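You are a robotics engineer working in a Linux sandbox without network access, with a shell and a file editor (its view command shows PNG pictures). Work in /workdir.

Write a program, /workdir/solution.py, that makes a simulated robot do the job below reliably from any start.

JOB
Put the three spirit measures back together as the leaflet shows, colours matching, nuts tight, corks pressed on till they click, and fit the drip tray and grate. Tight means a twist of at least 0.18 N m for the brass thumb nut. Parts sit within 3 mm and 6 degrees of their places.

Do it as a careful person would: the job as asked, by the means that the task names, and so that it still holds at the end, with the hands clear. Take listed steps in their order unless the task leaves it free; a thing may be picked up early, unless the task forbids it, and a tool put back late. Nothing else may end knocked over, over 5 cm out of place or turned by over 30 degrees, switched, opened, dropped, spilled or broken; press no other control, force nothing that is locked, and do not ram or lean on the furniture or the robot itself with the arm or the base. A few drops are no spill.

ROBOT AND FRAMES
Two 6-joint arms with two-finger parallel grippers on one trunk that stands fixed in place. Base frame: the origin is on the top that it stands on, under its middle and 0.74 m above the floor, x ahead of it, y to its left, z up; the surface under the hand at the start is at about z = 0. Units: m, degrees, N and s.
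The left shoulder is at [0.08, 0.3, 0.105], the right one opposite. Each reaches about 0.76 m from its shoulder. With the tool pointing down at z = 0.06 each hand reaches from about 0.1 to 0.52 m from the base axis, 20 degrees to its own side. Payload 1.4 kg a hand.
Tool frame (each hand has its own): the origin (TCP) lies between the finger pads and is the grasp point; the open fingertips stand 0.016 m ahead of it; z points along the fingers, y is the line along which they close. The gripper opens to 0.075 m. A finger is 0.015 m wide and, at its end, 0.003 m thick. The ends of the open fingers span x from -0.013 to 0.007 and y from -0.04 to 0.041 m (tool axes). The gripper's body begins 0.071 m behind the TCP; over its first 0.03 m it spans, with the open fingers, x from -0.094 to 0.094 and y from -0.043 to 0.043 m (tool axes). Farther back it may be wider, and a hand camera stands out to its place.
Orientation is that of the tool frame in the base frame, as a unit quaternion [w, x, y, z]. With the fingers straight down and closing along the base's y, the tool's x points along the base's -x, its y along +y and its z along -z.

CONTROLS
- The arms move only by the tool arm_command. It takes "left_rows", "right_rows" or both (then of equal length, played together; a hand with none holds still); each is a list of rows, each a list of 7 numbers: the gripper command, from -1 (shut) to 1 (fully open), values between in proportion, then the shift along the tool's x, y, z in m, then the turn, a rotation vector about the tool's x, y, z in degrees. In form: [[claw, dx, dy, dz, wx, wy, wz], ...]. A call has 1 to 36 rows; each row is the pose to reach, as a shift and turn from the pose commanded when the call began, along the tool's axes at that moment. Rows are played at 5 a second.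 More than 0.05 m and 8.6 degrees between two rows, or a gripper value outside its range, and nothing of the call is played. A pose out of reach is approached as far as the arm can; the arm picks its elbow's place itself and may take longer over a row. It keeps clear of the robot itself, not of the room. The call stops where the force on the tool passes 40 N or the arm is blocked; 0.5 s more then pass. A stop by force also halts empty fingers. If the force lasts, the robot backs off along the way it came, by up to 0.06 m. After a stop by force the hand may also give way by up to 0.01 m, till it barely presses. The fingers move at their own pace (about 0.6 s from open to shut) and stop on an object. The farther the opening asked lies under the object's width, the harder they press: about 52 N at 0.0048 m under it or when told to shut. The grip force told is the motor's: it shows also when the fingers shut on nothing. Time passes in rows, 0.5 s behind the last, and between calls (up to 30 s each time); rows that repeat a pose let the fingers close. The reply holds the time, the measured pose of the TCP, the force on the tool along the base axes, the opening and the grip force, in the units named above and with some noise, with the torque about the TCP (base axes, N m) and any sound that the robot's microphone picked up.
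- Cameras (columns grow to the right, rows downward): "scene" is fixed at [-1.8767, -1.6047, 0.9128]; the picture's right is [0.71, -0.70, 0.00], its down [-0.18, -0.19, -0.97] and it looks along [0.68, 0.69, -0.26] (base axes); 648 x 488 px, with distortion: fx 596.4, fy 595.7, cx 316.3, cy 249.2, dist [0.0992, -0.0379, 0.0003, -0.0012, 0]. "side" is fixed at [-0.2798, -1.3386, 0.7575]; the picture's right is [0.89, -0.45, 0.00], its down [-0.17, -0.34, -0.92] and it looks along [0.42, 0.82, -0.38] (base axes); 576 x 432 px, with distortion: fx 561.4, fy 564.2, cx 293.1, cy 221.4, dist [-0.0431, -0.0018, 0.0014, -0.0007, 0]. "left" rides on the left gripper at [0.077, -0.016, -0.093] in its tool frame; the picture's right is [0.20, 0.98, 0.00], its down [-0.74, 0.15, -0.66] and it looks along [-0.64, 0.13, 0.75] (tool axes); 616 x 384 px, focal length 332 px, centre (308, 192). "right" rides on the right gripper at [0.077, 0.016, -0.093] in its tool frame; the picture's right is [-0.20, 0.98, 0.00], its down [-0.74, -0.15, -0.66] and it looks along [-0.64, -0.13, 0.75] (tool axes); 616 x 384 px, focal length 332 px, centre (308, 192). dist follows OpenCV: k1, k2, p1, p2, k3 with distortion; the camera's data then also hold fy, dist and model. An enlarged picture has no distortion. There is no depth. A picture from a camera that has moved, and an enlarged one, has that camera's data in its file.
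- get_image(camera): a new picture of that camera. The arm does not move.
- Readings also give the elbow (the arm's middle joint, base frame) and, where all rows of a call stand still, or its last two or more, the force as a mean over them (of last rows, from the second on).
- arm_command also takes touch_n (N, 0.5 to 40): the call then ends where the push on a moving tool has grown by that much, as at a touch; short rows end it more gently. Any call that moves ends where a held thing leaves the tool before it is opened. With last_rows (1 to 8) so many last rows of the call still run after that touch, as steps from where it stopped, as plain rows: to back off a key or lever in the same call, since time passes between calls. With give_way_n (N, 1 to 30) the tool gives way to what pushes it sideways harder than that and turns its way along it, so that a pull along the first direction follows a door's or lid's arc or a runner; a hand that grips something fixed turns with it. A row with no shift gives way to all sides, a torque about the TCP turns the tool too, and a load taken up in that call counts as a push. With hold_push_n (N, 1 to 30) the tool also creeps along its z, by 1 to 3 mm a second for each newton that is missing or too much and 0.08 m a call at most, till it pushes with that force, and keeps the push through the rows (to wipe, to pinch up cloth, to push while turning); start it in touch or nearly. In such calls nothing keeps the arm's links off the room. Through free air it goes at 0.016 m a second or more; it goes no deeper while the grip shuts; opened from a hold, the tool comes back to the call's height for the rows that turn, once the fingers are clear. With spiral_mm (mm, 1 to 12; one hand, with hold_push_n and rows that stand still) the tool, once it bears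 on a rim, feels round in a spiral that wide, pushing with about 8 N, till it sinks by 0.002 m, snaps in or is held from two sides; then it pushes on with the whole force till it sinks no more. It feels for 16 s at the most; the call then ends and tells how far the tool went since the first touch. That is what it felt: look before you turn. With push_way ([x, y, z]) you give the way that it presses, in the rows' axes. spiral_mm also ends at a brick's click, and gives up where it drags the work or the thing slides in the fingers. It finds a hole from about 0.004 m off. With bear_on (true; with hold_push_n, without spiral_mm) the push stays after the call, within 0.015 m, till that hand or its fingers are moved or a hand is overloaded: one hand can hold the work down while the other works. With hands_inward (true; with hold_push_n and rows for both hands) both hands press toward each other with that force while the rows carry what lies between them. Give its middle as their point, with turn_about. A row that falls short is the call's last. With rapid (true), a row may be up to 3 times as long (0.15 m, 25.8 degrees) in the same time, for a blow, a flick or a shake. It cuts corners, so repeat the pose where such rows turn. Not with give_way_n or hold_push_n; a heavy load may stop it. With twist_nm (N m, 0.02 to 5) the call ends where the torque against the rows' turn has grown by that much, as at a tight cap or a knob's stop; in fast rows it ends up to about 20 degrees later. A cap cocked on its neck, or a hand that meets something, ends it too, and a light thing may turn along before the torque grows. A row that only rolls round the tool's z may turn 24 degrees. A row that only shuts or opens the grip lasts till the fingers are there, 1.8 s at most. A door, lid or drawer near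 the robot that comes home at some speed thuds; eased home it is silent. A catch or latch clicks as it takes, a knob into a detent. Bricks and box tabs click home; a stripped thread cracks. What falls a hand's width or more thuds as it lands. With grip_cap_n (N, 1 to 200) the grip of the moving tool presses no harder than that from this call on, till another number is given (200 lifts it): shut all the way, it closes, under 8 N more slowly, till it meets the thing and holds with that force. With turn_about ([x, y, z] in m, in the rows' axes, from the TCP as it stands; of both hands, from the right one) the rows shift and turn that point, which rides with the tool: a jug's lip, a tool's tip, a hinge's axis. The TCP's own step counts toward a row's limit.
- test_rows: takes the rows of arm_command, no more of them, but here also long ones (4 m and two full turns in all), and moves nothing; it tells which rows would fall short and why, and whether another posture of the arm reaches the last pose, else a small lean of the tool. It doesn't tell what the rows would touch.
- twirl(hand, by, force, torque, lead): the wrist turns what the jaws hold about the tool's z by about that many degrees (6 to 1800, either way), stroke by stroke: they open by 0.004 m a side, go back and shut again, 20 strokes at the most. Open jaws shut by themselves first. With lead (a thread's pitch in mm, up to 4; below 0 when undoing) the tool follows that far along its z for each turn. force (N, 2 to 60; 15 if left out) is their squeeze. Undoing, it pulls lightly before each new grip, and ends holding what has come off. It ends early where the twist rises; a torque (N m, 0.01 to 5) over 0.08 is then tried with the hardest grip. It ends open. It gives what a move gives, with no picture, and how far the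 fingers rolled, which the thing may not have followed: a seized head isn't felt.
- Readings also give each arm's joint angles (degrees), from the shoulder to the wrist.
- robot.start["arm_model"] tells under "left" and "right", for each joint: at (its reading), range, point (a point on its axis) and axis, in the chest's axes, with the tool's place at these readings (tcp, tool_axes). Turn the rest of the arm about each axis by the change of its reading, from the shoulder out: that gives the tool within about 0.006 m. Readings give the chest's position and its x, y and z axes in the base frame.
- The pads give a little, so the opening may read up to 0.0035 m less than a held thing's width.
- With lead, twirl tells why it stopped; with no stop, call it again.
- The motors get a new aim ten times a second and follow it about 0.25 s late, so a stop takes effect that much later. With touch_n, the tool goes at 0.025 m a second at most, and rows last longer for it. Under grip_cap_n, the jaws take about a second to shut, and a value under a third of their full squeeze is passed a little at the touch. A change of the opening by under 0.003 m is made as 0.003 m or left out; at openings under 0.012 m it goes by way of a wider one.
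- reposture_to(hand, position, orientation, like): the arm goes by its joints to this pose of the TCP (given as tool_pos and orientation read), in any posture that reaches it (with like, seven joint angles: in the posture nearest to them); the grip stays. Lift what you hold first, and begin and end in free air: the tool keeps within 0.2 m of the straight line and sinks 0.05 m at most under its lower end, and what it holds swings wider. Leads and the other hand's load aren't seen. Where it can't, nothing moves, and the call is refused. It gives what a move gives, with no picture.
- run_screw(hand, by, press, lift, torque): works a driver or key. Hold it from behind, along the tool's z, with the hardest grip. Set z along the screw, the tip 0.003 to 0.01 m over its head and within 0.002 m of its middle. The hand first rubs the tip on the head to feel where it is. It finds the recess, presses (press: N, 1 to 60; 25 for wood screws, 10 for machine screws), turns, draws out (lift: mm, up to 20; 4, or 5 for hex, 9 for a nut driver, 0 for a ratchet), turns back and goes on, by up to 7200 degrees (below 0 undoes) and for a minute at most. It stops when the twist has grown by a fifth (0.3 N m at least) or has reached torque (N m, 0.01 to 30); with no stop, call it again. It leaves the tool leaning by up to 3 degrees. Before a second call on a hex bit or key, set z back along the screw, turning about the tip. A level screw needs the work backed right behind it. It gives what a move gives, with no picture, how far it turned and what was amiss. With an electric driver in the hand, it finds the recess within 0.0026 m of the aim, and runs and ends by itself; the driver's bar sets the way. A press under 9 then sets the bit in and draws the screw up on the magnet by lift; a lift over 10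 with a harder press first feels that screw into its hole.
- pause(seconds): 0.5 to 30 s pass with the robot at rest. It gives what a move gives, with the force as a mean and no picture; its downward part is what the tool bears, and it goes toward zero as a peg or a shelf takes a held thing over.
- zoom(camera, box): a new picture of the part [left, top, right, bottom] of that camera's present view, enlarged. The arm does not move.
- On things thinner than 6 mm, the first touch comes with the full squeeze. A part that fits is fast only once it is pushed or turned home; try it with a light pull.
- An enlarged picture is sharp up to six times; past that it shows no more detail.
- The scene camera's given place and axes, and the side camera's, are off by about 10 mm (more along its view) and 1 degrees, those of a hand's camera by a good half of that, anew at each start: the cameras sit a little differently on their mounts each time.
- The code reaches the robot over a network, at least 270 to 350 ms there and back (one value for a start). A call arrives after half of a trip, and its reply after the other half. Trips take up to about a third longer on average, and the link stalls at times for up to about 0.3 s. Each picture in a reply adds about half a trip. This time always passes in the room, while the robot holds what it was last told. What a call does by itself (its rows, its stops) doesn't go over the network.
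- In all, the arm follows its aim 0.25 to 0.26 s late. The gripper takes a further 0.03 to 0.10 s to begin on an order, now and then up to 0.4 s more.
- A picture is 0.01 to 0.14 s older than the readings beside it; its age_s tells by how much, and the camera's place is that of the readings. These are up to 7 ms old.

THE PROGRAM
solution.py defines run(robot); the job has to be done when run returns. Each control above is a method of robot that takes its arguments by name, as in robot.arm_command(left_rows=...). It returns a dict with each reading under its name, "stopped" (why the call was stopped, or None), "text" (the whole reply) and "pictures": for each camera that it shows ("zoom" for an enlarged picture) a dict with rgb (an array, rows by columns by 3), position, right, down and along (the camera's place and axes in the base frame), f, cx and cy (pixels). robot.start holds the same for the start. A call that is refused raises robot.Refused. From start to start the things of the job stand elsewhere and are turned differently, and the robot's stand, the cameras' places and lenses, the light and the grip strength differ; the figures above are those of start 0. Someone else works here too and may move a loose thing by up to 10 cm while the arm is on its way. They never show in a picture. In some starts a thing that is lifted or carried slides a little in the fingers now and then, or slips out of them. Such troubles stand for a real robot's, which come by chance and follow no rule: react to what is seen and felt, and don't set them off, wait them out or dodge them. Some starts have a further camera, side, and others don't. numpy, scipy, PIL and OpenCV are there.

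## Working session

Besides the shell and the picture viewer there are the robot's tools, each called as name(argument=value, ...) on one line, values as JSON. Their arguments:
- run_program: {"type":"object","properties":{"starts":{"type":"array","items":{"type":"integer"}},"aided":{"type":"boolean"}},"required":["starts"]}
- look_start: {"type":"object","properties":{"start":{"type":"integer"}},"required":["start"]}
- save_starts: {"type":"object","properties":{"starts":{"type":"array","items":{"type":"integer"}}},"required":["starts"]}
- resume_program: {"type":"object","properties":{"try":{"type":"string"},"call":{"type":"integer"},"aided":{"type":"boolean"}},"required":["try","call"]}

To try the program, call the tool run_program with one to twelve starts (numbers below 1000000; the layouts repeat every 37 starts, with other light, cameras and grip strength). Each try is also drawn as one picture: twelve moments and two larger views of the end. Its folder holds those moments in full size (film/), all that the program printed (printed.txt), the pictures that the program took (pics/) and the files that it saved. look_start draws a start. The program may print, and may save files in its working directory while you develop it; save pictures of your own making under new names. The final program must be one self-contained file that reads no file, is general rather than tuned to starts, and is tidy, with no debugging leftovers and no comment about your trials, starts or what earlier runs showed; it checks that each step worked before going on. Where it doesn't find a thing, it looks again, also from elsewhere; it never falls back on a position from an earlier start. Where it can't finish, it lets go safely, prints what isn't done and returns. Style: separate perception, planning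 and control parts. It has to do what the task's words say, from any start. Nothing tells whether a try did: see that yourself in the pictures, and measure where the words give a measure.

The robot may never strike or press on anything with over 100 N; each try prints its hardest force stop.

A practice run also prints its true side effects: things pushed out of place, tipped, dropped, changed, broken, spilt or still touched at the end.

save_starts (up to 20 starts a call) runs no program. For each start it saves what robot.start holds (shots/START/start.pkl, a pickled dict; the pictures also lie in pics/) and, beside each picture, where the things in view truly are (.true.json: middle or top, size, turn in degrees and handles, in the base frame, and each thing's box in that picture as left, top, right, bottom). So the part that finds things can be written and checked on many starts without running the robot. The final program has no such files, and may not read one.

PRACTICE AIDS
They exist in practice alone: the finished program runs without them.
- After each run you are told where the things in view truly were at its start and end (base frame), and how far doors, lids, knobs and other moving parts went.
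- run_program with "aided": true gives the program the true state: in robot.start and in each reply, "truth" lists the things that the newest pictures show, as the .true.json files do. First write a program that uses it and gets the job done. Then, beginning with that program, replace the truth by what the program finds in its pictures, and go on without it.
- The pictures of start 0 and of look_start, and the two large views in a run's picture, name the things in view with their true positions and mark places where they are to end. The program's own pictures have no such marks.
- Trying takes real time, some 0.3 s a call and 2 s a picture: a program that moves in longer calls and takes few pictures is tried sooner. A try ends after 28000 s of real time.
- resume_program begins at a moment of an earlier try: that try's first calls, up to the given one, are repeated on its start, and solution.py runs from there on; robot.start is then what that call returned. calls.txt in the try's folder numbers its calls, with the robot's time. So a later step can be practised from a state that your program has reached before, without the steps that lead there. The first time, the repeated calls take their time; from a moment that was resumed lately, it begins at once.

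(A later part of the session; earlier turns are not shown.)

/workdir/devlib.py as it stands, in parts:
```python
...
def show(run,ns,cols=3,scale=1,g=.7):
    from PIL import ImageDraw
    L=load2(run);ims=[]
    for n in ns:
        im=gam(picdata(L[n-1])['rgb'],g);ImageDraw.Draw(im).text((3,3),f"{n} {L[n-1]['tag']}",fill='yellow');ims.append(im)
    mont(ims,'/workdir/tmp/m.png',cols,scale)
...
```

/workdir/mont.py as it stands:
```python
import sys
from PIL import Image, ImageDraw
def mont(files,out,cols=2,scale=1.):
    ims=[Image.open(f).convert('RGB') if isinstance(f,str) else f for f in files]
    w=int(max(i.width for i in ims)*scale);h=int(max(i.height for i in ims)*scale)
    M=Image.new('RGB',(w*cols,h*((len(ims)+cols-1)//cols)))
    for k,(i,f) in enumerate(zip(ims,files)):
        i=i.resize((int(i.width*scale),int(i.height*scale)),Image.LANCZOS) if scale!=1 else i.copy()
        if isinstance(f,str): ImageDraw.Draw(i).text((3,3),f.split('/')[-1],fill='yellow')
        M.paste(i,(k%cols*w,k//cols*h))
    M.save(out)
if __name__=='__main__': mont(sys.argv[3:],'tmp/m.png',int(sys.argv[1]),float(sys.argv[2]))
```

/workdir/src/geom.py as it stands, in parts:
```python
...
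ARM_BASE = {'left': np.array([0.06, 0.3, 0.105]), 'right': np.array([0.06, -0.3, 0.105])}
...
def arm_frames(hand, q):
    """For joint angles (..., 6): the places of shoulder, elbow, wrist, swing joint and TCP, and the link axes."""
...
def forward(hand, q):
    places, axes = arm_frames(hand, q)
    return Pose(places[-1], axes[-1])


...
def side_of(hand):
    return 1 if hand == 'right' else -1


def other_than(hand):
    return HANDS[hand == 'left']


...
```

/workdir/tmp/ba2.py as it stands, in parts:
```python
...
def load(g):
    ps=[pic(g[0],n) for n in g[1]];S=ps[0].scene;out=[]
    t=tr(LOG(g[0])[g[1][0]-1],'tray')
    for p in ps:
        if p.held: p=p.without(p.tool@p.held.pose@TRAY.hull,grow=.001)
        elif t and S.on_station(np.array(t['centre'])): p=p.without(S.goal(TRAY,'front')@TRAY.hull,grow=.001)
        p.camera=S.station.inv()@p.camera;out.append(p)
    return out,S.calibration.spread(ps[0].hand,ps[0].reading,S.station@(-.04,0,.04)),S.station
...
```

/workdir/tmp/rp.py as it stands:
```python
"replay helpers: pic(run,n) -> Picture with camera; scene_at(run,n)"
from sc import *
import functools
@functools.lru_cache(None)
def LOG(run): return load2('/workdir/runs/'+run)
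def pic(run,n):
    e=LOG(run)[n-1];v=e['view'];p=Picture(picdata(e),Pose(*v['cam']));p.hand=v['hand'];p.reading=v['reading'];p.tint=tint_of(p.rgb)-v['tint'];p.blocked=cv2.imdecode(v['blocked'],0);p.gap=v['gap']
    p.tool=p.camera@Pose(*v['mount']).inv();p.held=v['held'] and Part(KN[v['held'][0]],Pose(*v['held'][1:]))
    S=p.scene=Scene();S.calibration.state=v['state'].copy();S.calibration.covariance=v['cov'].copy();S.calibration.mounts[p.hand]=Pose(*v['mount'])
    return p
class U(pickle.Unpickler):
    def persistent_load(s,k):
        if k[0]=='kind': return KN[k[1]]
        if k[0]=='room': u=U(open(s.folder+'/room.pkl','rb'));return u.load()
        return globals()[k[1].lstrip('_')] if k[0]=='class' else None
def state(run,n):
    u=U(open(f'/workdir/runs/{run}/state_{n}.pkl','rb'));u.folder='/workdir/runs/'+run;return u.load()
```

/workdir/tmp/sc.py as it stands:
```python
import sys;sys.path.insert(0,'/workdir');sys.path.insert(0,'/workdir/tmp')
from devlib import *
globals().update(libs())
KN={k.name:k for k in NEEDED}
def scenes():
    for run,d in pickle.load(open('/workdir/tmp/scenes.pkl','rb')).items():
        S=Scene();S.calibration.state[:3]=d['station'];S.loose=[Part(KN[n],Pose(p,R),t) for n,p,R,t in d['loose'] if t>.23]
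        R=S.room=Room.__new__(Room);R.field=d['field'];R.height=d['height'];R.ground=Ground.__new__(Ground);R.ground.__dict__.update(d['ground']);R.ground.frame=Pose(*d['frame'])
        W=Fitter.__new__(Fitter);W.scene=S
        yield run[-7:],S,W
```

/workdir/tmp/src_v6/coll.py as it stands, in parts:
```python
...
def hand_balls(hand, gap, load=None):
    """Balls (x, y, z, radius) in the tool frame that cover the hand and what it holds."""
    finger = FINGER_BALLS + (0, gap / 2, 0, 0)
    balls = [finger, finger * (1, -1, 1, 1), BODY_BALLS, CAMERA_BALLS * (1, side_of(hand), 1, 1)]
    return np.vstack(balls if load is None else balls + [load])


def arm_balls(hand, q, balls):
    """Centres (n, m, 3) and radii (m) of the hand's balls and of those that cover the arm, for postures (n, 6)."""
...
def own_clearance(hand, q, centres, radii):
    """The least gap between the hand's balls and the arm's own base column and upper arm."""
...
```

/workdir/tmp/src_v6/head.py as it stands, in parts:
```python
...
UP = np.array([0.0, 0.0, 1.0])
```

```bash
cd /workdir/tmp; cat > q1.py <<'E'
from rp import *
L=LOG('033_start48')
for n in range(144,168):
    e=L[n-1]
    if 'out' in e and 'right_tool_pos' in e['out']:
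        o=e['out'];print(n,e['name'],o['right_tool_pos'],o['right_joint angles'],o['right_elbow'],o['right_contact_force'],len(e['args'].get('right_rows',[])))
print(L[152]['out']['text'][:900])
print(np.round(L[152]['args']['right_rows'],4))
E
python3 q1.py; cd ..; grep -h "out of reach" runs/03[1-3]*/notes.txt | grep -v TROUBLE | cut -c1-220 | grep -v "^ 1[56][0-9] "; sed -n 1,165p src/geom.py | grep -n "def \|^[A-Z]" 
```

```text
144 arm_command [0.1288, 0.1258, 0.1582] [89.2, 14.7, 0.0, 85.7, 59.8, 96.9, -102.2] [0.0611, -0.213, 0.36] [0.7, -1.6, -0.7] 1
145 arm_command [0.1124, 0.164, 0.0738] [68.6, 42.1, 0.0, 68.5, 67.9, 60.4, 87.9] [0.132, -0.116, 0.3009] [-1.6, -3.3, -0.4] 30
147 arm_command [0.104, 0.169, 0.0457] [69.8, 44.0, 0.0, 71.9, 62.4, 60.1, 89.6] [0.13, -0.109, 0.2947] [-0.6, -1.1, 1.2] 4
148 arm_command [0.0897, 0.1731, 0.0233] [71.6, 45.0, 0.0, 75.5, 57.0, 60.1, 91.8] [0.1249, -0.1041, 0.292] [0.5, -2.9, 2.7] 4
149 arm_command [0.0903, 0.1745, 0.0241] [71.5, 45.0, 0.0, 75.5, 56.6, 59.8, 92.1] [0.1249, -0.1041, 0.292] [-0.7, -0.7, 1.1] 1
150 arm_command [0.0902, 0.1742, 0.0229] [71.3, 45.1, 0.0, 76.0, 56.1, 59.0, 92.0] [0.1259, -0.1039, 0.2909] [-2.0, -4.1, 2.6] 2
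151 arm_command [0.091, 0.1745, 0.0234] [71.2, 45.0, 0.0, 76.0, 56.1, 59.0, 92.1] [0.1261, -0.1039, 0.2922] [0.6, 1.1, -0.4] 1
152 arm_command [0.0907, 0.174, 0.0233] [71.2, 45.0, 0.0, 76.0, 56.1, 58.9, 91.9] [0.127, -0.1039, 0.2921] [0.8, 0.8, 0.6] 1
153 arm_command [0.09, 0.1728, 0.0238] [71.3, 45.0, 0.0, 75.9, 56.6, 59.0, 91.9] [0.1259, -0.1041, 0.2921] [-0.5, -1.6, -0.9] 4
154 arm_command [0.0903, 0.1728, 0.0239] [71.3, 45.0, 0.0, 75.9, 56.6, 59.0, 91.9] [0.1259, -0.1041, 0.2921] [0.1, -0.1, -2.0] 17
155 arm_command [0.0902, 0.1728, 0.024] [71.3, 45.0, 0.0, 75.9, 56.6, 59.0, 91.9] [0.1259, -0.1041, 0.2921] [-0.1, 0.7, -1.4] 17
156 arm_command [0.0902, 0.1728, 0.024] [71.3, 45.0, 0.0, 75.9, 56.6, 59.0, 91.9] [0.1259, -0.1041, 0.2921] [-0.4, -0.2, 0.0] 17
157 arm_command [0.0902, 0.1729, 0.0241] [71.3, 45.0, 0.0, 75.9, 56.6, 59.0, 91.9] [0.1259, -0.1041, 0.2921] [-0.8, 0.1, -0.6] 17
158 arm_command [0.0902, 0.1729, 0.0241] [71.3, 44.9, 0.0, 75.9, 56.6, 59.0, 91.9] [0.1259, -0.1041, 0.2921] [0.0, 0.1, -0.9] 17
159 arm_command [0.0902, 0.173, 0.0242] [71.3, 44.9, 0.0, 75.9, 56.6, 59.0, 91.9] [0.1259, -0.1041, 0.2921] [0.2, 0.0, -1.0] 17
160 arm_command [0.0902, 0.173, 0.0243] [71.3, 44.9, 0.0, 75.9, 56.6, 59.0, 91.9] [0.1259, -0.1041, 0.2921] [0.3, 0.3, -0.9] 17
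161 arm_command [0.0902, 0.173, 0.0243] [71.3, 44.9, 0.0, 75.9, 56.6, 59.0, 91.9] [0.1259, -0.1041, 0.2921] [0.9, 0.3, -0.7] 17
162 arm_command [0.0901, 0.1729, 0.0242] [71.3, 44.9, 0.0, 75.9, 56.6, 59.0, 91.9] [0.1259, -0.1041, 0.2921] [0.0, 0.3, -0.5] 17
163 arm_command [0.0901, 0.173, 0.0242] [71.3, 44.9, 0.0, 75.9, 56.6, 59.0, 91.9] [0.1259, -0.1041, 0.2921] [0.1, 0.4, -0.7] 17
164 arm_command [0.0904, 0.1717, 0.0235] [71.0, 44.9, 0.0, 76.4, 56.3, 58.2, 91.9] [0.127, -0.1048, 0.2921] [1.5, 0.4, 0.6] 9
165 arm_command [0.0914, 0.1708, 0.0249] [71.0, 45.0, 0.0, 75.8, 57.4, 58.6, 91.7] [0.127, -0.1048, 0.2921] [-1.9, -2.8, 1.1] 1
166 arm_command [0.0917, 0.1721, 0.025] [71.0, 45.0, 0.0, 75.8, 56.9, 58.7, 91.7] [0.127, -0.1048, 0.2921] [0.6, 0.5, -0.1] 1
167 arm_command [0.1133, 0.163, 0.0622] [68.1, 43.7, 0.0, 69.2, 67.2, 58.9, 88.0] [0.1361, -0.112, 0.2961] [-1.0, -0.2, -1.5] 4
time_s: 299.0
left_tool_pos: [0.1927, 0.4073, 0.2807]
left_orientation: [0.311, -0.328, 0.886, 0.105]
left_contact_force: [0.7, 0.1, 0.9]
left_wrist_torque: [0.04, -0.03, 0.0]
left_finger_gap: 0.0751
left_grip_force: 0.1
left_joint angles: [-39.7, -34.1, 0.0, 94.6, 81.1, 89.5, 1.1]
left_elbow: [-0.0381, 0.2181, 0.3242]
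right_tool_pos: [0.09, 0.1728, 0.0238]
right_orientation: [-0.262, 0.167, 0.949, 0.059]
right_contact_force: [-0.5, -1.6, -0.9]
right_wrist_torque: [0.02, 0.01, 0.03]
right_finger_gap: 0.0424
right_grip_force: 6.3
right_joint angles: [71.3, 45.0, 0.0, 75.9, 56.6, 59.0, 91.9]
right_elbow: [0.1259, -0.1041, 0.2921]
right hand out of reach, approached as far as the arm can: row 1 (row 1: the arm would meet the robot's body; short by 0.018 m and 1.0 degrees)
right joints allow a turn about the tool's z of: [20.0, 0.0]
chest position: [-0.0, 0.0002, 0.1051]
chest axes: [[1.0, 0
[[-1.      0.0127  0.0022 -0.021  -0.8824  0.0307 -0.5238]
 [-1.      0.0212  0.0021 -0.0353 -0.8831  0.0308 -0.5242]
 [-1.      0.0277  0.0021 -0.0461 -0.8835  0.0308 -0.5245]
 [-1.      0.0298  0.0021 -0.0497 -0.8836  0.0308 -0.5245]]
 125   # left hand out of reach, approached as far as the arm can: row 18 (row 18: the arm can't take that pose from this posture; short by 0.005 m and 3.0 degrees)
 112   # right hand out of reach, approached as far as the arm can: row 1 (row 1: the arm would meet the robot's body; short by 0.005 m and 0.0 degrees)
 781   # right hand out of reach, approached as far as the arm can: row 1 (row 1: the arm would meet the robot's body; short by 0.009 m and 0.0 degrees)
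1097   # left hand out of reach, approached as far as the arm can: row 10 (row 10: the arm would meet the other arm; short by 0.013 m and 5.0 degrees)
1104   # left hand out of reach, approached as far as the arm can: row 10 (row 10: the arm would meet the other arm; short by 0.021 m and 8.0 degrees)
 455   # left hand out of reach, approached as far as the arm can: row 16 (row 16: joint 4 at its end (1 is at the shoulder); short by 0.009 m and 1.0 degrees)
5:def unit(v):
10:def wrap(angle):
14:def about(axis, angle):
26:def turn_of(R):
30:def turn_by(vector):
34:def turn_between(a, b):
40:def heading_of(v):
44:def corners_of(low, high):
51:    def __init__(self, p=(0, 0, 0), R=None):
56:    def stack(poses):
59:    def __len__(self):
62:    def __getitem__(self, index):
65:    def __matmul__(self, other):
70:    def inv(self):
73:    def shifted(self, d):
76:    def raised(self, height):
79:    def nudged(self, x, pivot):
84:    def offset_from(self, other, pivot):
89:    def toward(self, other, share):
96:ARM_BASE = {'left': np.array([0.06, 0.3, 0.105]), 'right': np.array([0.06, -0.3, 0.105])}
97:SHOULDER, UPPER_ARM, FOREARM = np.array([0.02, 0, 0]), np.array([0, 0, 0.264]), np.array([0.245, 0, 0.06])
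98:WRIST, HAND = np.array([0.074, 0, 0]), np.array([0.044, 0, 0.1663])
99:TOOL_AT_ZERO = np.array([[0, 0, 1.0], [0, 1, 0], [-1, 0, 0]])
100:JOINT_LOW = np.radians([-148, -88, -74, -88, -88, -118])
101:JOINT_HIGH = np.radians([148, 118, 80, 88, 88, 118])
104:def arm_frames(hand, q):
114:def forward(hand, q):
119:def jacobian(hand, q):
127:def inverse(hand, p, R):
145:def joint_room(q):
150:def tool_axes(heading, lean):
155:def side_of(hand):
159:def other_than(hand):
163:def mirrored(hand, degrees):
```

```bash
cd /workdir/tmp; cat > q1.py <<'E'
from rp import *
def rd(o,hand):
    yaw, shoulder, _, elbow, pitch, swing, roll = np.radians(o[hand + '_joint angles']);side=side_of(hand)
    return np.array([side * yaw, shoulder, elbow - np.pi / 2, pitch, side * (np.pi / 2 - swing), side * roll])
for run,n,hand in (('033_start48',153,'right'),('033_start45',112,'right'),('033_start49',781,'right'),('033_start54',1097,'left'),('033_start54',1104,'left'),('033_start55',455,'left')):
    L=LOG(run);o=L[n-1]['out'];q=rd(o,hand);q2=rd(o,other_than(hand))
    print(run,n,o[hand+'_tool_pos'],np.degrees(q).round(),len(L[n-1]['args'][hand+'_rows']), 'other',np.degrees(q2).round())
    balls=hand_balls(hand,o[hand+'_finger_gap']);c,r=arm_balls(hand,q[None],balls);c=c[0]
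    for name,xy,top in (('pole',(0,0),0.6),('otherbase',ARM_BASE[other_than(hand)][:2],0.15),('ownbase',ARM_BASE[hand][:2],0.15)):
        d=np.hypot(np.linalg.norm(c[:,:2]-xy,axis=1),(c[:,2]-top).clip(0))-r;i=d[:len(balls)].argmin();j=len(balls)+d[len(balls):].argmin()
        print('  ',name,'hand',i,balls[i],c[i].round(3),d[i].round(3),'arm',j-len(balls),c[j].round(3),d[j].round(3))
    c2,r2=arm_balls(other_than(hand),q2[None],hand_balls(other_than(hand),.075));D=np.linalg.norm(c[:,None]-c2[0],axis=2)-r[:,None]-r2;i,j=np.unravel_index(D.argmin(),D.shape);print('   other arm',i-len(balls),j-len(balls),D.min().round(3),c[i],c2[0,j])
    print('   own',own_clearance(hand,q[None],c[None,:len(balls)],balls[:,3]))
E
python3 q1.py; cd ..; sed -n 94,165p src/geom.py
```

```text
033_start48 153 [0.09, 0.1728, 0.0238] [ 71.  45. -14.  57.  31.  92.] 4 other [ 40. -34.   5.  81.  -0.  -1.]
   pole hand 23 [-0.008  -0.0322 -0.047   0.013 ] [0.108 0.131 0.059] 0.157 arm 4 [ 0.147 -0.043  0.323] 0.117
   otherbase hand 49 [ 0.085  0.018 -0.103  0.022] [0.076 0.193 0.156] 0.086 arm 11 [0.227 0.192 0.146] 0.162
   ownbase hand 29 [-0.08   -0.0332 -0.07    0.015 ] [0.176 0.105 0.041] 0.406 arm 0 [ 0.09 -0.21  0.18] 0.059
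   other arm -1 0 0.039 [0.0765 0.1934 0.1562] [0.0298 0.275  0.1924]
   own [0.2099]
033_start45 112 [0.0598, -0.1487, 0.0386] [123.   3.  44.  66. -19. -42.] 4 other [ 40. -34.   4.  86.   2.   2.]
   pole hand 28 [-0.058 -0.042 -0.066  0.015] [-0.013 -0.09   0.066] 0.076 arm 11 [-0.091 -0.065  0.134] 0.076
   otherbase hand 28 [-0.058 -0.042 -0.066  0.015] [-0.013 -0.09   0.066] 0.381 arm 11 [-0.091 -0.065  0.134] 0.359
   ownbase hand 8 [-0.008  0.041 -0.047  0.013] [ 0.022 -0.181  0.078] 0.112 arm 0 [ 0.046 -0.278  0.21 ] 0.026
   other arm 8 3 0.253 [-0.0728 -0.0939  0.2296] [-0.0382  0.2191  0.3241]
   own [0.0249]
033_start49 781 [0.0516, -0.4379, 0.0697] [-126.   11.   36.   79.   20.   25.] 4 other [ 39. -35.   5.  84.  -1.  -2.]
   pole hand 23 [-0.008  -0.0323 -0.047   0.013 ] [ 0.006 -0.421  0.1  ] 0.408 arm 0 [ 0.036 -0.332  0.209] 0.294
   otherbase hand 23 [-0.008  -0.0323 -0.047   0.013 ] [ 0.006 -0.421  0.1  ] 0.71 arm 0 [ 0.036 -0.332  0.209] 0.595
   ownbase hand 15 [-0.003  -0.0228  0.012   0.004 ] [ 0.049 -0.414  0.059] 0.111 arm 0 [ 0.036 -0.332  0.209] 0.031
   other arm 1 3 0.485 [ 0.0306 -0.3397  0.2606] [-0.0414  0.217   0.3215]
   own [0.0322]
033_start54 1097 [0.1242, -0.2439, 0.1267] [-83.  31. -17.  33.   6. -34.] 13 other [-42. -35.   5.  85.  -1.   4.]
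   pole hand 49 [ 0.085 -0.018 -0.103  0.022] [ 0.037 -0.145  0.155] 0.128 arm 6 [ 0.1   -0.007  0.353] 0.064
   otherbase hand 15 [-0.003  -0.0211  0.012   0.004 ] [ 0.113 -0.265  0.126] 0.059 arm 10 [ 0.122 -0.181  0.298] 0.164
   ownbase hand 49 [ 0.085 -0.018 -0.103  0.022] [ 0.037 -0.145  0.155] 0.423 arm 0 [0.07  0.226 0.195] 0.047
   other arm -24 0 0.026 [ 0.0931 -0.2227  0.1896] [ 0.0294 -0.2727  0.1912]
   own [0.2322]
033_start54 1104 [0.1239, -0.2454, 0.1326] [-82.  31. -18.  34.   6. -36.] 13 other [-42. -35.   5.  85.  -1.   4.]
   pole hand 49 [ 0.085 -0.018 -0.103  0.022] [ 0.036 -0.148  0.163] 0.13 arm 6 [ 0.101 -0.007  0.357] 0.065
   otherbase hand 15 [-0.003  -0.0208  0.012   0.004 ] [ 0.112 -0.267  0.133] 0.058 arm 10 [ 0.124 -0.182  0.304] 0.169
   ownbase hand 49 [ 0.085 -0.018 -0.103  0.022] [ 0.036 -0.148  0.163] 0.427 arm 0 [0.07  0.226 0.195] 0.048
   other arm -27 0 0.025 [ 0.0974 -0.2358  0.1823] [ 0.0293 -0.2728  0.1912]
   own [0.2312]
033_start55 455 [0.1814, 0.3905, 0.2749] [ 37. -33.   3.  88.  -0.  -0.] 16 other [-41. -36.   6.  87.   0.   4.]
   pole hand 49 [ 0.085 -0.018 -0.103  0.022] [0.091 0.299 0.317] 0.291 arm 3 [-0.037  0.226  0.327] 0.189
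   otherbase hand 49 [ 0.085 -0.018 -0.103  0.022] [0.091 0.299 0.317] 0.601 arm 3 [-0.037  0.226  0.327] 0.523
   ownbase hand 49 [ 0.085 -0.018 -0.103  0.022] [0.091 0.299 0.317] 0.147 arm 0 [0.031 0.278 0.194] 0.017
   other arm 3 3 0.357 [-0.0371  0.2258  0.3274] [-0.0433 -0.2111  0.3178]
   own [0.0534]
# Joints: base yaw, shoulder, elbow, wrist pitch, wrist swing, roll (radians, the same senses for both arms).

ARM_BASE = {'left': np.array([0.06, 0.3, 0.105]), 'right': np.array([0.06, -0.3, 0.105])}
SHOULDER, UPPER_ARM, FOREARM = np.array([0.02, 0, 0]), np.array([0, 0, 0.264]), np.array([0.245, 0, 0.06])
WRIST, HAND = np.array([0.074, 0, 0]), np.array([0.044, 0, 0.1663])
TOOL_AT_ZERO = np.array([[0, 0, 1.0], [0, 1, 0], [-1, 0, 0]])
JOINT_LOW = np.radians([-148, -88, -74, -88, -88, -118])
JOINT_HIGH = np.radians([148, 118, 80, 88, 88, 118])


def arm_frames(hand, q):
    """For joint angles (..., 6): the places of shoulder, elbow, wrist, swing joint and TCP, and the link axes."""
    q = np.asarray(q, float)
    base = about(2, q[..., 0])
    upper, fore, wrist = (base @ about(1, q[..., 1:n].sum(-1)) for n in (2, 3, 4))
    tool = wrist @ about(2, q[..., 4]) @ about(0, q[..., 5]) @ TOOL_AT_ZERO
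    steps = [ARM_BASE[hand] + base @ SHOULDER, upper @ UPPER_ARM, fore @ FOREARM, wrist @ WRIST, tool @ HAND]
    return np.cumsum(steps, axis=0), (base, upper, fore, wrist, tool)


def forward(hand, q):
    places, axes = arm_frames(hand, q)
    return Pose(places[-1], axes[-1])


def jacobian(hand, q):
    """How the TCP shifts and the tool turns for a small turn of each joint."""
    places, (base, _, _, wrist, tool) = arm_frames(hand, q)
    axes = np.array([UP, base[:, 1], base[:, 1], base[:, 1], wrist[:, 2], tool[:, 2]])
    on_axis = np.array([ARM_BASE[hand], *places[:4], places[3]])
    return np.vstack([np.cross(axes, places[-1] - on_axis).T, axes.T])


def inverse(hand, p, R):
    """Joint angles for tool places (..., 3) and orientations (..., 3, 3); NaN where the arm is too short."""
    w = p - R @ HAND - ARM_BASE[hand]
    yaw = np.arctan2(w[..., 1], w[..., 0])
    rest = about(2, -yaw) @ R @ TOOL_AT_ZERO.T
    swing = np.arcsin(np.clip(rest[..., 1, 0], -1, 1))
    pitch = np.arctan2(-rest[..., 2, 0], rest[..., 0, 0])
    rest = about(2, -swing) @ about(1, -pitch) @ rest
    out = np.hypot(w[..., 0], w[..., 1]) - SHOULDER[0] - WRIST[0] * np.cos(pitch)
    up = w[..., 2] + WRIST[0] * np.sin(pitch)
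    span, upper = np.hypot(out, up), UPPER_ARM[2]
    cosine = (upper ** 2 + span ** 2 - FOREARM @ FOREARM) / (2 * upper * span)
    shoulder = np.arctan2(out, up) - np.arccos(np.where(np.abs(cosine) < 1, cosine, np.nan))
    fore = np.arctan2(FOREARM[2], FOREARM[0]) - np.arctan2(up - upper * np.cos(shoulder), out - upper * np.sin(shoulder))
    roll = np.arctan2(rest[..., 2, 1], rest[..., 1, 1])
    return np.stack([yaw, shoulder, fore - shoulder, pitch - fore, swing, roll], axis=-1)


def joint_room(q):
    """Degrees to the nearest joint limit; far below zero where there is no solution."""
    return np.degrees(np.nan_to_num(np.minimum(q - JOINT_LOW, JOINT_HIGH - q).min(-1), nan=-9))


def tool_axes(heading, lean):
    """Fingers down and closing level, the camera facing 'heading', the fingertips leaning that way by 'lean'."""
    return about(2, heading) @ about(1, np.pi / 2 - np.asarray(lean)) @ TOOL_AT_ZERO


def side_of(hand):
    return 1 if hand == 'right' else -1


def other_than(hand):
    return HANDS[hand == 'left']


def mirrored(hand, degrees):
    """Joint angles for either hand from those of the right one."""
    return np.radians(degrees) * ((-1, 1, 1, 1, -1, -1) if hand == 'left' else 1)
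```

View /workdir/start0/pics/000_side.png

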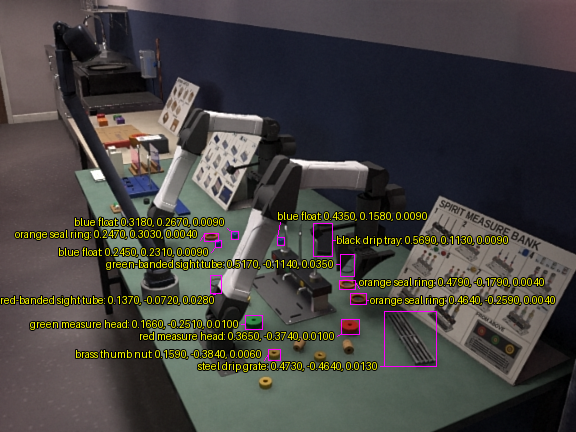

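```bash
cd /workdir/tmp; cat > q1.py <<'E'
from rp import *
import glob
def rd(o,hand):
    yaw, shoulder, _, elbow, pitch, swing, roll = np.radians(o[hand + '_joint angles']);side=side_of(hand)
    return np.array([side * yaw, shoulder, elbow - np.pi / 2, pitch, side * (np.pi / 2 - swing), side * roll])
def seg(hand,q,c):
    pl,ax=arm_frames(hand,q);a=ax[1][:,2];rel=c-pl[0];t=(rel@a).clip(0,.264);return np.linalg.norm(rel-t[:,None]*a,axis=1),t
for run,n,hand in (('033_start48',153,'right'),('033_start45',112,'right'),('033_start49',781,'right'),('033_start54',1097,'left'),('033_start54',1104,'left')):
    L=LOG(run);o=L[n-1]['out'];q=rd(o,hand);q2=rd(o,other_than(hand))
    balls=hand_balls(hand,o[hand+'_finger_gap']);c,r=arm_balls(hand,q[None],balls);c=c[0][:len(balls)];r=r[:len(balls)]
    for nm,h,qq in (('own',hand,q),('other',other_than(hand),q2)):
        d,t=seg(h,qq,c);i=(d-r).argmin();print(run,n,nm,'ball',i,balls[i].round(3),'axis dist',d[i].round(3),'t',t[i].round(3),'| cam',d[-1].round(3),t[-1].round(3))
    rel=c-ARM_BASE[hand];col=np.linalg.norm(rel-UP*rel[:,2:].clip(None,0),axis=1);i=(col-r).argmin();print('   column',i,col[i].round(3),'cam',col[-1].round(3))
# least camera-axis distances reached without complaint
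res=[]
for run in sorted(glob.glob('/workdir/runs/03[13]_*')):
    run=run.split('/')[-1]
    import pickle
    lg=pickle.load(open('/workdir/runs/'+run+'/log.pkl','rb'))['log']
    for n,e in enumerate(lg):
        o=e.get('out')
        if not o or 'left_joint angles' not in o or e['name']!='arm_command': continue
        hand='left' if 'left_rows' in e['args'] else 'right'
        q=rd(o,hand);q2=rd(o,other_than(hand));cam=(forward(hand,q)@hand_balls(hand,0)[-1,:3])[None]
        res.append((seg(hand,q,cam)[0][0],seg(other_than(hand),q2,cam)[0][0],run,n+1,'out of reach' in o['text']))
for k in (0,1):
    print([ (round(r[k],3),r[2][-9:],r[3],r[4]) for r in sorted(res,key=lambda r:r[k])[:24]])
E
python3 q1.py
```

```text
033_start48 153 own ball 44 [-0.044  0.    -0.166  0.032] axis dist 0.286 t 0.264 | cam 0.331 0.264
033_start48 153 other ball 49 [ 0.085  0.018 -0.103  0.022] axis dist 0.098 t 0.085 | cam 0.098 0.085
   column 29 0.421 cam 0.496
033_start45 112 own ball 11 [-0.009  0.042 -0.066  0.015] axis dist 0.111 t 0.0 | cam 0.12 0.071
033_start45 112 other ball 44 [-0.044  0.    -0.166  0.032] axis dist 0.375 t 0.257 | cam 0.427 0.222
   column 8 0.125 cam 0.152
033_start49 781 own ball 21 [-0.007 -0.029 -0.029  0.01 ] axis dist 0.109 t 0.001 | cam 0.124 0.117
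033_start49 781 other ball 26 [-0.009 -0.033 -0.066  0.015] axis dist 0.676 t 0.264 | cam 0.689 0.264
   column 15 0.115 cam 0.183
033_start54 1097 own ball 44 [-0.044  0.    -0.166  0.032] axis dist 0.308 t 0.264 | cam 0.341 0.259
033_start54 1097 other ball 15 [-0.003 -0.021  0.012  0.004] axis dist 0.062 t 0.019 | cam 0.132 0.122
   column 49 0.448 cam 0.448
033_start54 1104 own ball 44 [-0.044  0.    -0.166  0.032] axis dist 0.307 t 0.264 | cam 0.339 0.264
033_start54 1104 other ball 15 [-0.003 -0.021  0.012  0.004] axis dist 0.061 t 0.025 | cam 0.126 0.128
   column 49 0.452 cam 0.452
[(np.float64(0.082), '3_start51', 374, False), (np.float64(0.082), '3_start51', 375, False), (np.float64(0.082), '3_start51', 376, False), (np.float64(0.083), '3_start53', 74, False), (np.float64(0.083), '3_start53', 76, False), (np.float64(0.083), '3_start53', 75, False), (np.float64(0.083), '3_start53', 73, False), (np.float64(0.084), '3_start51', 373, False), (np.float64(0.086), '3_start53', 77, False), (np.float64(0.087), '3_start53', 72, False), (np.float64(0.09), '3_start51', 372, False), (np.float64(0.092), '3_start53', 70, False), (np.float64(0.094), '3_start47', 1062, False), (np.float64(0.094), '3_start47', 1061, False), (np.float64(0.094), '3_start47', 1059, False), (np.float64(0.094), '3_start47', 1060, False), (np.float64(0.095), '3_start52', 1154, False), (np.float64(0.095), '3_start49', 799, False), (np.float64(0.095), '3_start49', 792, False), (np.float64(0.096), '3_start52', 1152, False), (np.float64(0.096), '3_start52', 1153, False), (np.float64(0.096), '3_start49', 794, False), (np.float64(0.096), '3_start49', 795, False), (np.float64(0.096), '3_start49', 797, False)]
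[(np.float64(0.097), '3_start48', 149, False), (np.float64(0.097), '3_start48', 148, False), (np.float64(0.098), '3_start48', 150, False), (np.float64(0.098), '3_start48', 151, False), (np.float64(0.098), '3_start48', 158, True), (np.float64(0.098), '3_start48', 159, True), (np.float64(0.098), '3_start48', 160, True), (np.float64(0.098), '3_start48', 161, True), (np.float64(0.098), '3_start48', 162, True), (np.float64(0.098), '3_start48', 163, True), (np.float64(0.098), '3_start48', 153, True), (np.float64(0.098), '3_start48', 154, True), (np.float64(0.098), '3_start48', 155, True), (np.float64(0.098), '3_start48', 156, True), (np.float64(0.098), '3_start48', 157, True), (np.float64(0.099), '3_start48', 152, False), (np.float64(0.1), '3_start48', 166, False), (np.float64(0.1), '3_start48', 165, False), (np.float64(0.1), '3_start48', 164, False), (np.float64(0.103), '3_start51', 147, False), (np.float64(0.104), '3_start48', 147, False), (np.float64(0.104), '3_start54', 1103, False), (np.float64(0.104), '3_start54', 1100, False), (np.float64(0.104), '3_start54', 1099, False)]
```

```bash
cd /workdir; grep -v "station " runs/033_start49/notes.txt | awk '$1>=690 && $1<=870' | cut -c1-200 | grep -v "twist\|down \|stirred" | head -120
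```

```text
 691   gap [0.669 0.382] 0.64 0.81
 697   gap [0.336 0.308] 0.67 0.8
 700   # stopped in row 4 (left hand): the torque grew by the amount asked; the commanded pose is now the measured one
 705   gap [0.15  0.142] 0.67 0.81
 706 == state nut red t=1208 cpu=87
 710 inspect nut -> nut [ 0.414 -0.092  0.006] [0. 0. 1.] 0.73
 710 move nut right cost 4.15 lean 5.0 [0.16 0.   0.  ]
 713 take nut right [ 0.8 -3.9 -1.2] 0.29
 713 TROUBLE the nut is no longer there
 718 inspect nut -> nut [ 0.412 -0.094  0.004] [0. 0. 1.] 0.74
 718 move nut right cost 5.8 lean 5.0 [0.16 0.   0.  ]
 721 take nut right [ 3.7 -1.7  1.5] 0.18
 721 TROUBLE the nut is no longer there
 726 inspect nut -> nut [ 0.411 -0.094  0.005] [0. 0. 1.] 0.74
 726 move nut right cost 7.3 lean 5.0 [0.16 0.   0.  ]
 729 take nut right [ 2.7 -1.5  1.5] 0.25
 729 TROUBLE the nut is no longer there
 734 inspect nut -> nut [ 0.411 -0.094  0.004] [0. 0. 1.] 0.74
 734 move nut right cost 8.82 lean 5.0 [0.16 0.   0.  ]
 737 take nut right [ 3.4 -2.1  1.2] 0.19
 737 TROUBLE the nut is no longer there
 742 inspect nut -> nut [ 0.411 -0.094  0.005] [0. 0. 1.] 0.75
 742 move nut right cost 10.29 lean 5.0 [0.16 0.   0.  ]
 745 take nut right [ 3.2 -2.6  0.5] 0.18
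 745 TROUBLE the nut is no longer there
 750 inspect nut -> nut [ 0.411 -0.094  0.004] [0. 0. 1.] 0.75
 750 move nut right cost 11.79 lean 5.0 [0.16 0.   0.  ]
 753 take nut right [ 4.2 -2.   0.3] 0.21
 753 TROUBLE the nut is no longer there
 758 inspect nut -> nut [ 0.411 -0.094  0.004] [0. 0. 1.] 0.75
 758 move nut right cost 13.3 lean 5.0 [0.16 0.   0.  ]
 761 take nut right [ 3.  -2.1  0.5] 0.26
 761 TROUBLE the nut is no longer there
 766 inspect nut -> nut [ 0.411 -0.093  0.004] [0. 0. 1.] 0.74
 766 move nut right cost 14.36 lean 10.0 [0.16 0.   0.  ]
 769 take nut right [-0.2 18.  -3.1] 0.14
 769 TROUBLE the nut is no longer there
 774 inspect nut -> nut [ 0.412 -0.094  0.005] [0. 0. 1.] 0.75
 777 inspect nut -> nut [ 0.084 -0.428  0.009] [0. 0. 1.] 0.71
 777 move nut right cost 3.66 lean -40.0 None
 780 take nut right [ 2.  -3.3 -2.3] 0.77
 781   # right hand out of reach, approached as far as the arm can: row 1 (row 1: the arm would meet the robot's body; short by 0.009 m and 0.0 degrees)
 781 TROUBLE the right arm was held up: out of reach
 785 inspect nut -> nut [ 0.414 -0.093  0.006] [0. 0. 1.] 0.74
 788 inspect nut -> nut [ 0.083 -0.431  0.007] [0. 0. 1.] 0.67
 788 move nut right cost 3.67 lean -40.0 None
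 791 take nut right [ 2.1 -1.4 -1.6] 0.74
 800 gripped 0.0255 21.6 [4.8 1.5 2. ]
 802   held nut [-1.2 -0.2 -0.7] [0.141 0.759 0.6  ] 0.85 140 gap 0.0255
 802 bring 1.9
 804   held nut [ 0.106  0.018 -0.109] [ 0.128 -0.635  0.505] 0.88 140 gap 0.0255
 807   held nut [ 0.037 -0.008 -0.032] [ 0.118 -0.431  0.483] 0.88 141 gap 0.0255
 814 enter 35.3 [-0.386  0.126 -0.785] [-0.384 -0.24   0.061]
 818   held nut [ 0.6 -0.3  2.3] [0.15  0.471 0.586] 0.82 139 gap 0.0244
 825 enter 35.3 [-0.7  0.3 -1.3] [-0.249  0.11   0.06 ]
 828 watch 4.6
 832   held nut [ 0.006 -0.015  0.024] [ 0.088 -0.331  0.464] 0.81 142 gap 0.0244
 834   aside [-0.7 -0.4  3.1] [-1.7  3.3  0. ] 0.67 True
 840 enter 35.3 [ 0.5 -0.2  1.4] [-0.1    0.043  0.357]
 844   held nut [-1.1 -0.2  1.8] [-0.1 -1.5 -0.7] 0.8 144 gap 0.0244
 846   aside [-2.4  1.9  3.3] [ 0.256 -0.704 -0.04 ] 0.43 False
 850 enter 35.3 [-0.13   0.044  0.36 ] [-0.003  0.036 -0.099]
 854   held nut [-0.378 -0.047  0.451] [ 0.   1.4 -0. ] 0.8 143 gap 0.0244
 856   aside [-2.2  1.5  3. ] [ 1.  -0.3  0. ] 0.38 False
 860 enter 35.3 [-0.242  0.49  -0.573] [-0.015  0.084  0.001]
```

```bash
cd /workdir; grep -n "def " devlib.py; grep -n "def show" -A16 devlib.py; python3 -c "
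from devlib import *
show('033_start49',[710,713,721,769,780,791],3)"
```

```text
6:def loadpic(path):
9:def ortho(M):
11:def overlay(pic,items,k=1):
19:def loadlog(run):
24:def picdata(e):
26:def load2(run):
36:def gam(a,g=.7): return Image.fromarray(((np.asarray(a)/255.)**g*255).astype(np.uint8))
37:def show(run,ns,cols=3,scale=1,g=.7):
43:def libs(names='head geom track things calib find scene coll plan arm look work'):
37:def show(run,ns,cols=3,scale=1,g=.7):
38-    from PIL import ImageDraw
39-    L=load2(run);ims=[]
40-    for n in ns:
41-        im=gam(picdata(L[n-1])['rgb'],g);ImageDraw.Draw(im).text((3,3),f"{n} {L[n-1]['tag']}",fill='yellow');ims.append(im)
42-    mont(ims,'/workdir/tmp/m.png',cols,scale)
43-def libs(names='head geom track things calib find scene coll plan arm look work'):
44-    ns={'note':lambda *a:None,'keep':lambda *a:None,'truth_of':lambda a:0}
45-    for f in names.split(): exec(compile(open(f'/workdir/src/{f}.py').read(),f'/workdir/src/{f}.py','exec'),ns)
46-    return nsTraceback (most recent call last):
  File "<string>", line 3, in <module>
    show('033_start49',[710,713,721,769,780,791],3)
    ~~~~^^^^^^^^^^^^^^^^^^^^^^^^^^^^^^^^^^^^^^^^^^^
  File "/workdir/devlib.py", line 39, in show
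    L=load2(run);ims=[]
  File "/workdir/devlib.py", line 28, in load2
    D=pickle.load(open(run+'/log.pkl','rb'));F=sorted((f for f in glob.glob(run+'/pics/*.png') if not os.path.basename(f).startswith('000_')),key=lambda f:int(os.path.basename(f).split('_')[0]))
                  ~~~~^^^^^^^^^^^^^^^^^^^^^
FileNotFoundError: [Errno 2] No such file or directory: '033_start49/log.pkl'
```

```bash
cd /workdir; awk '$1>=800 && $1<=875' runs/033_start49/notes.txt | cut -c1-200
```

```text
 800 gripped 0.0255 21.6 [4.8 1.5 2. ]
 802   held nut [-1.2 -0.2 -0.7] [0.141 0.759 0.6  ] 0.85 140 gap 0.0255
 802 bring 1.9
 804   held nut [ 0.106  0.018 -0.109] [ 0.128 -0.635  0.505] 0.88 140 gap 0.0255
 805   station right doubt [1.5 1.9 2.3] shift [-0.1 -2.1 -0.6  0.2  0.2  0.1] 0.71 3116
 807   held nut [ 0.037 -0.008 -0.032] [ 0.118 -0.431  0.483] 0.88 141 gap 0.0255
 808   station right doubt [0.578 0.754 0.936] shift [-0.9  0.  -1.4 -0.   0.2  0.3] 0.71 3199
 814 enter 35.3 [-0.386  0.126 -0.785] [-0.384 -0.24   0.061]
 815   down 22.6 at 31.8 [ 9.9 -4.8] [0.  2.6 2.9]
 816   stirred 31.8 [10.8 -6. ] [-0.5 -2.3 -1.6]
 818   held nut [ 0.6 -0.3  2.3] [0.15  0.471 0.586] 0.82 139 gap 0.0244
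 819   station right doubt [1.1 1.5 1.8] shift [-0.464 -0.758 -0.813  0.048  0.146  0.095] 0.7 3047
 825 enter 35.3 [-0.7  0.3 -1.3] [-0.249  0.11   0.06 ]
 826   down 22.0 at 30.0 [ 5.1 -3.1] [-2.   3.1  4.2]
 827   stirred 30.2 [ 5.1 -2.9] [-3.2 -1.1  0.1]
 828 watch 4.6
 831   station left doubt [1.9 1.3 2.9] shift [-3.8 -0.3 -2.8  0.2  0.1 -0.2] 0.73 3366
 832   held nut [ 0.006 -0.015  0.024] [ 0.088 -0.331  0.464] 0.81 142 gap 0.0244
 833   station right doubt [1.1 1.5 1.8] shift [ 0.1 -0.9 -1.4  0.   0.1  0.1] 0.72 3176
 834   station left doubt [0.283 0.298 0.359] shift [-0.184  0.208 -0.345 -0.114  0.002  0.09 ] 0.67 1132
 834   aside [-0.7 -0.4  3.1] [-1.7  3.3  0. ] 0.67 True
 840 enter 35.3 [ 0.5 -0.2  1.4] [-0.1    0.043  0.357]
 841   down 24.7 at 34.4 [ 7.3 -2.2] [1.8 2.9 4.4]
 842   stirred 34.2 [10.1 -4.5] [-0.3 -3.1 -0.7]
 844   held nut [-1.1 -0.2  1.8] [-0.1 -1.5 -0.7] 0.8 144 gap 0.0244
 845   station right doubt [1.1 1.5 1.9] shift [-0.586 -0.146 -0.403  0.032  0.106  0.269] 0.71 2824
 846   station left doubt [0.215 0.25  0.259] shift [-0.405  0.027  0.184 -0.01   0.034 -0.054] 0.25 1108
 846   aside [-2.4  1.9  3.3] [ 0.256 -0.704 -0.04 ] 0.43 False
 850 enter 35.3 [-0.13   0.044  0.36 ] [-0.003  0.036 -0.099]
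 851   down 23.7 at 31.3 [ 4.4 -2.7] [-1.6  2.8  4. ]
 852   stirred 31.1 [ 4.4 -2.7] [-4.5 -2.3  1. ]
 854   held nut [-0.378 -0.047  0.451] [ 0.   1.4 -0. ] 0.8 143 gap 0.0244
 855   station right doubt [1.  1.3 1.7] shift [ 1.1 -2.1 -0.6 -0.   0.1 -0.2] 0.74 2739
 856   station left doubt [0.215 0.25  0.259] shift [-0.754  0.018 -0.242  0.095  0.178 -0.15 ] 0.35 1148
 856   aside [-2.2  1.5  3. ] [ 1.  -0.3  0. ] 0.38 False
 860 enter 35.3 [-0.242  0.49  -0.573] [-0.015  0.084  0.001]
 861   down 22.7 at 31.3 [ 6.9 -3.4] [-0.6  2.3  3.6]
 862   stirred 31.1 [ 9.4 -4.4] [-0.6 -0.6  0.9]
 862 TROUBLE the nut does not go down into its place
```

```bash
cd /workdir; sed -i 's|^def load2(run):|def load2(run):\n    run=run if "/" in run else "/workdir/runs/"+run|' devlib.py; python3 -c "
from devlib import *
show('033_start49',[710,713,721,769,807,818,832,834,844],3)" && echo ok
```

```text
ok
```

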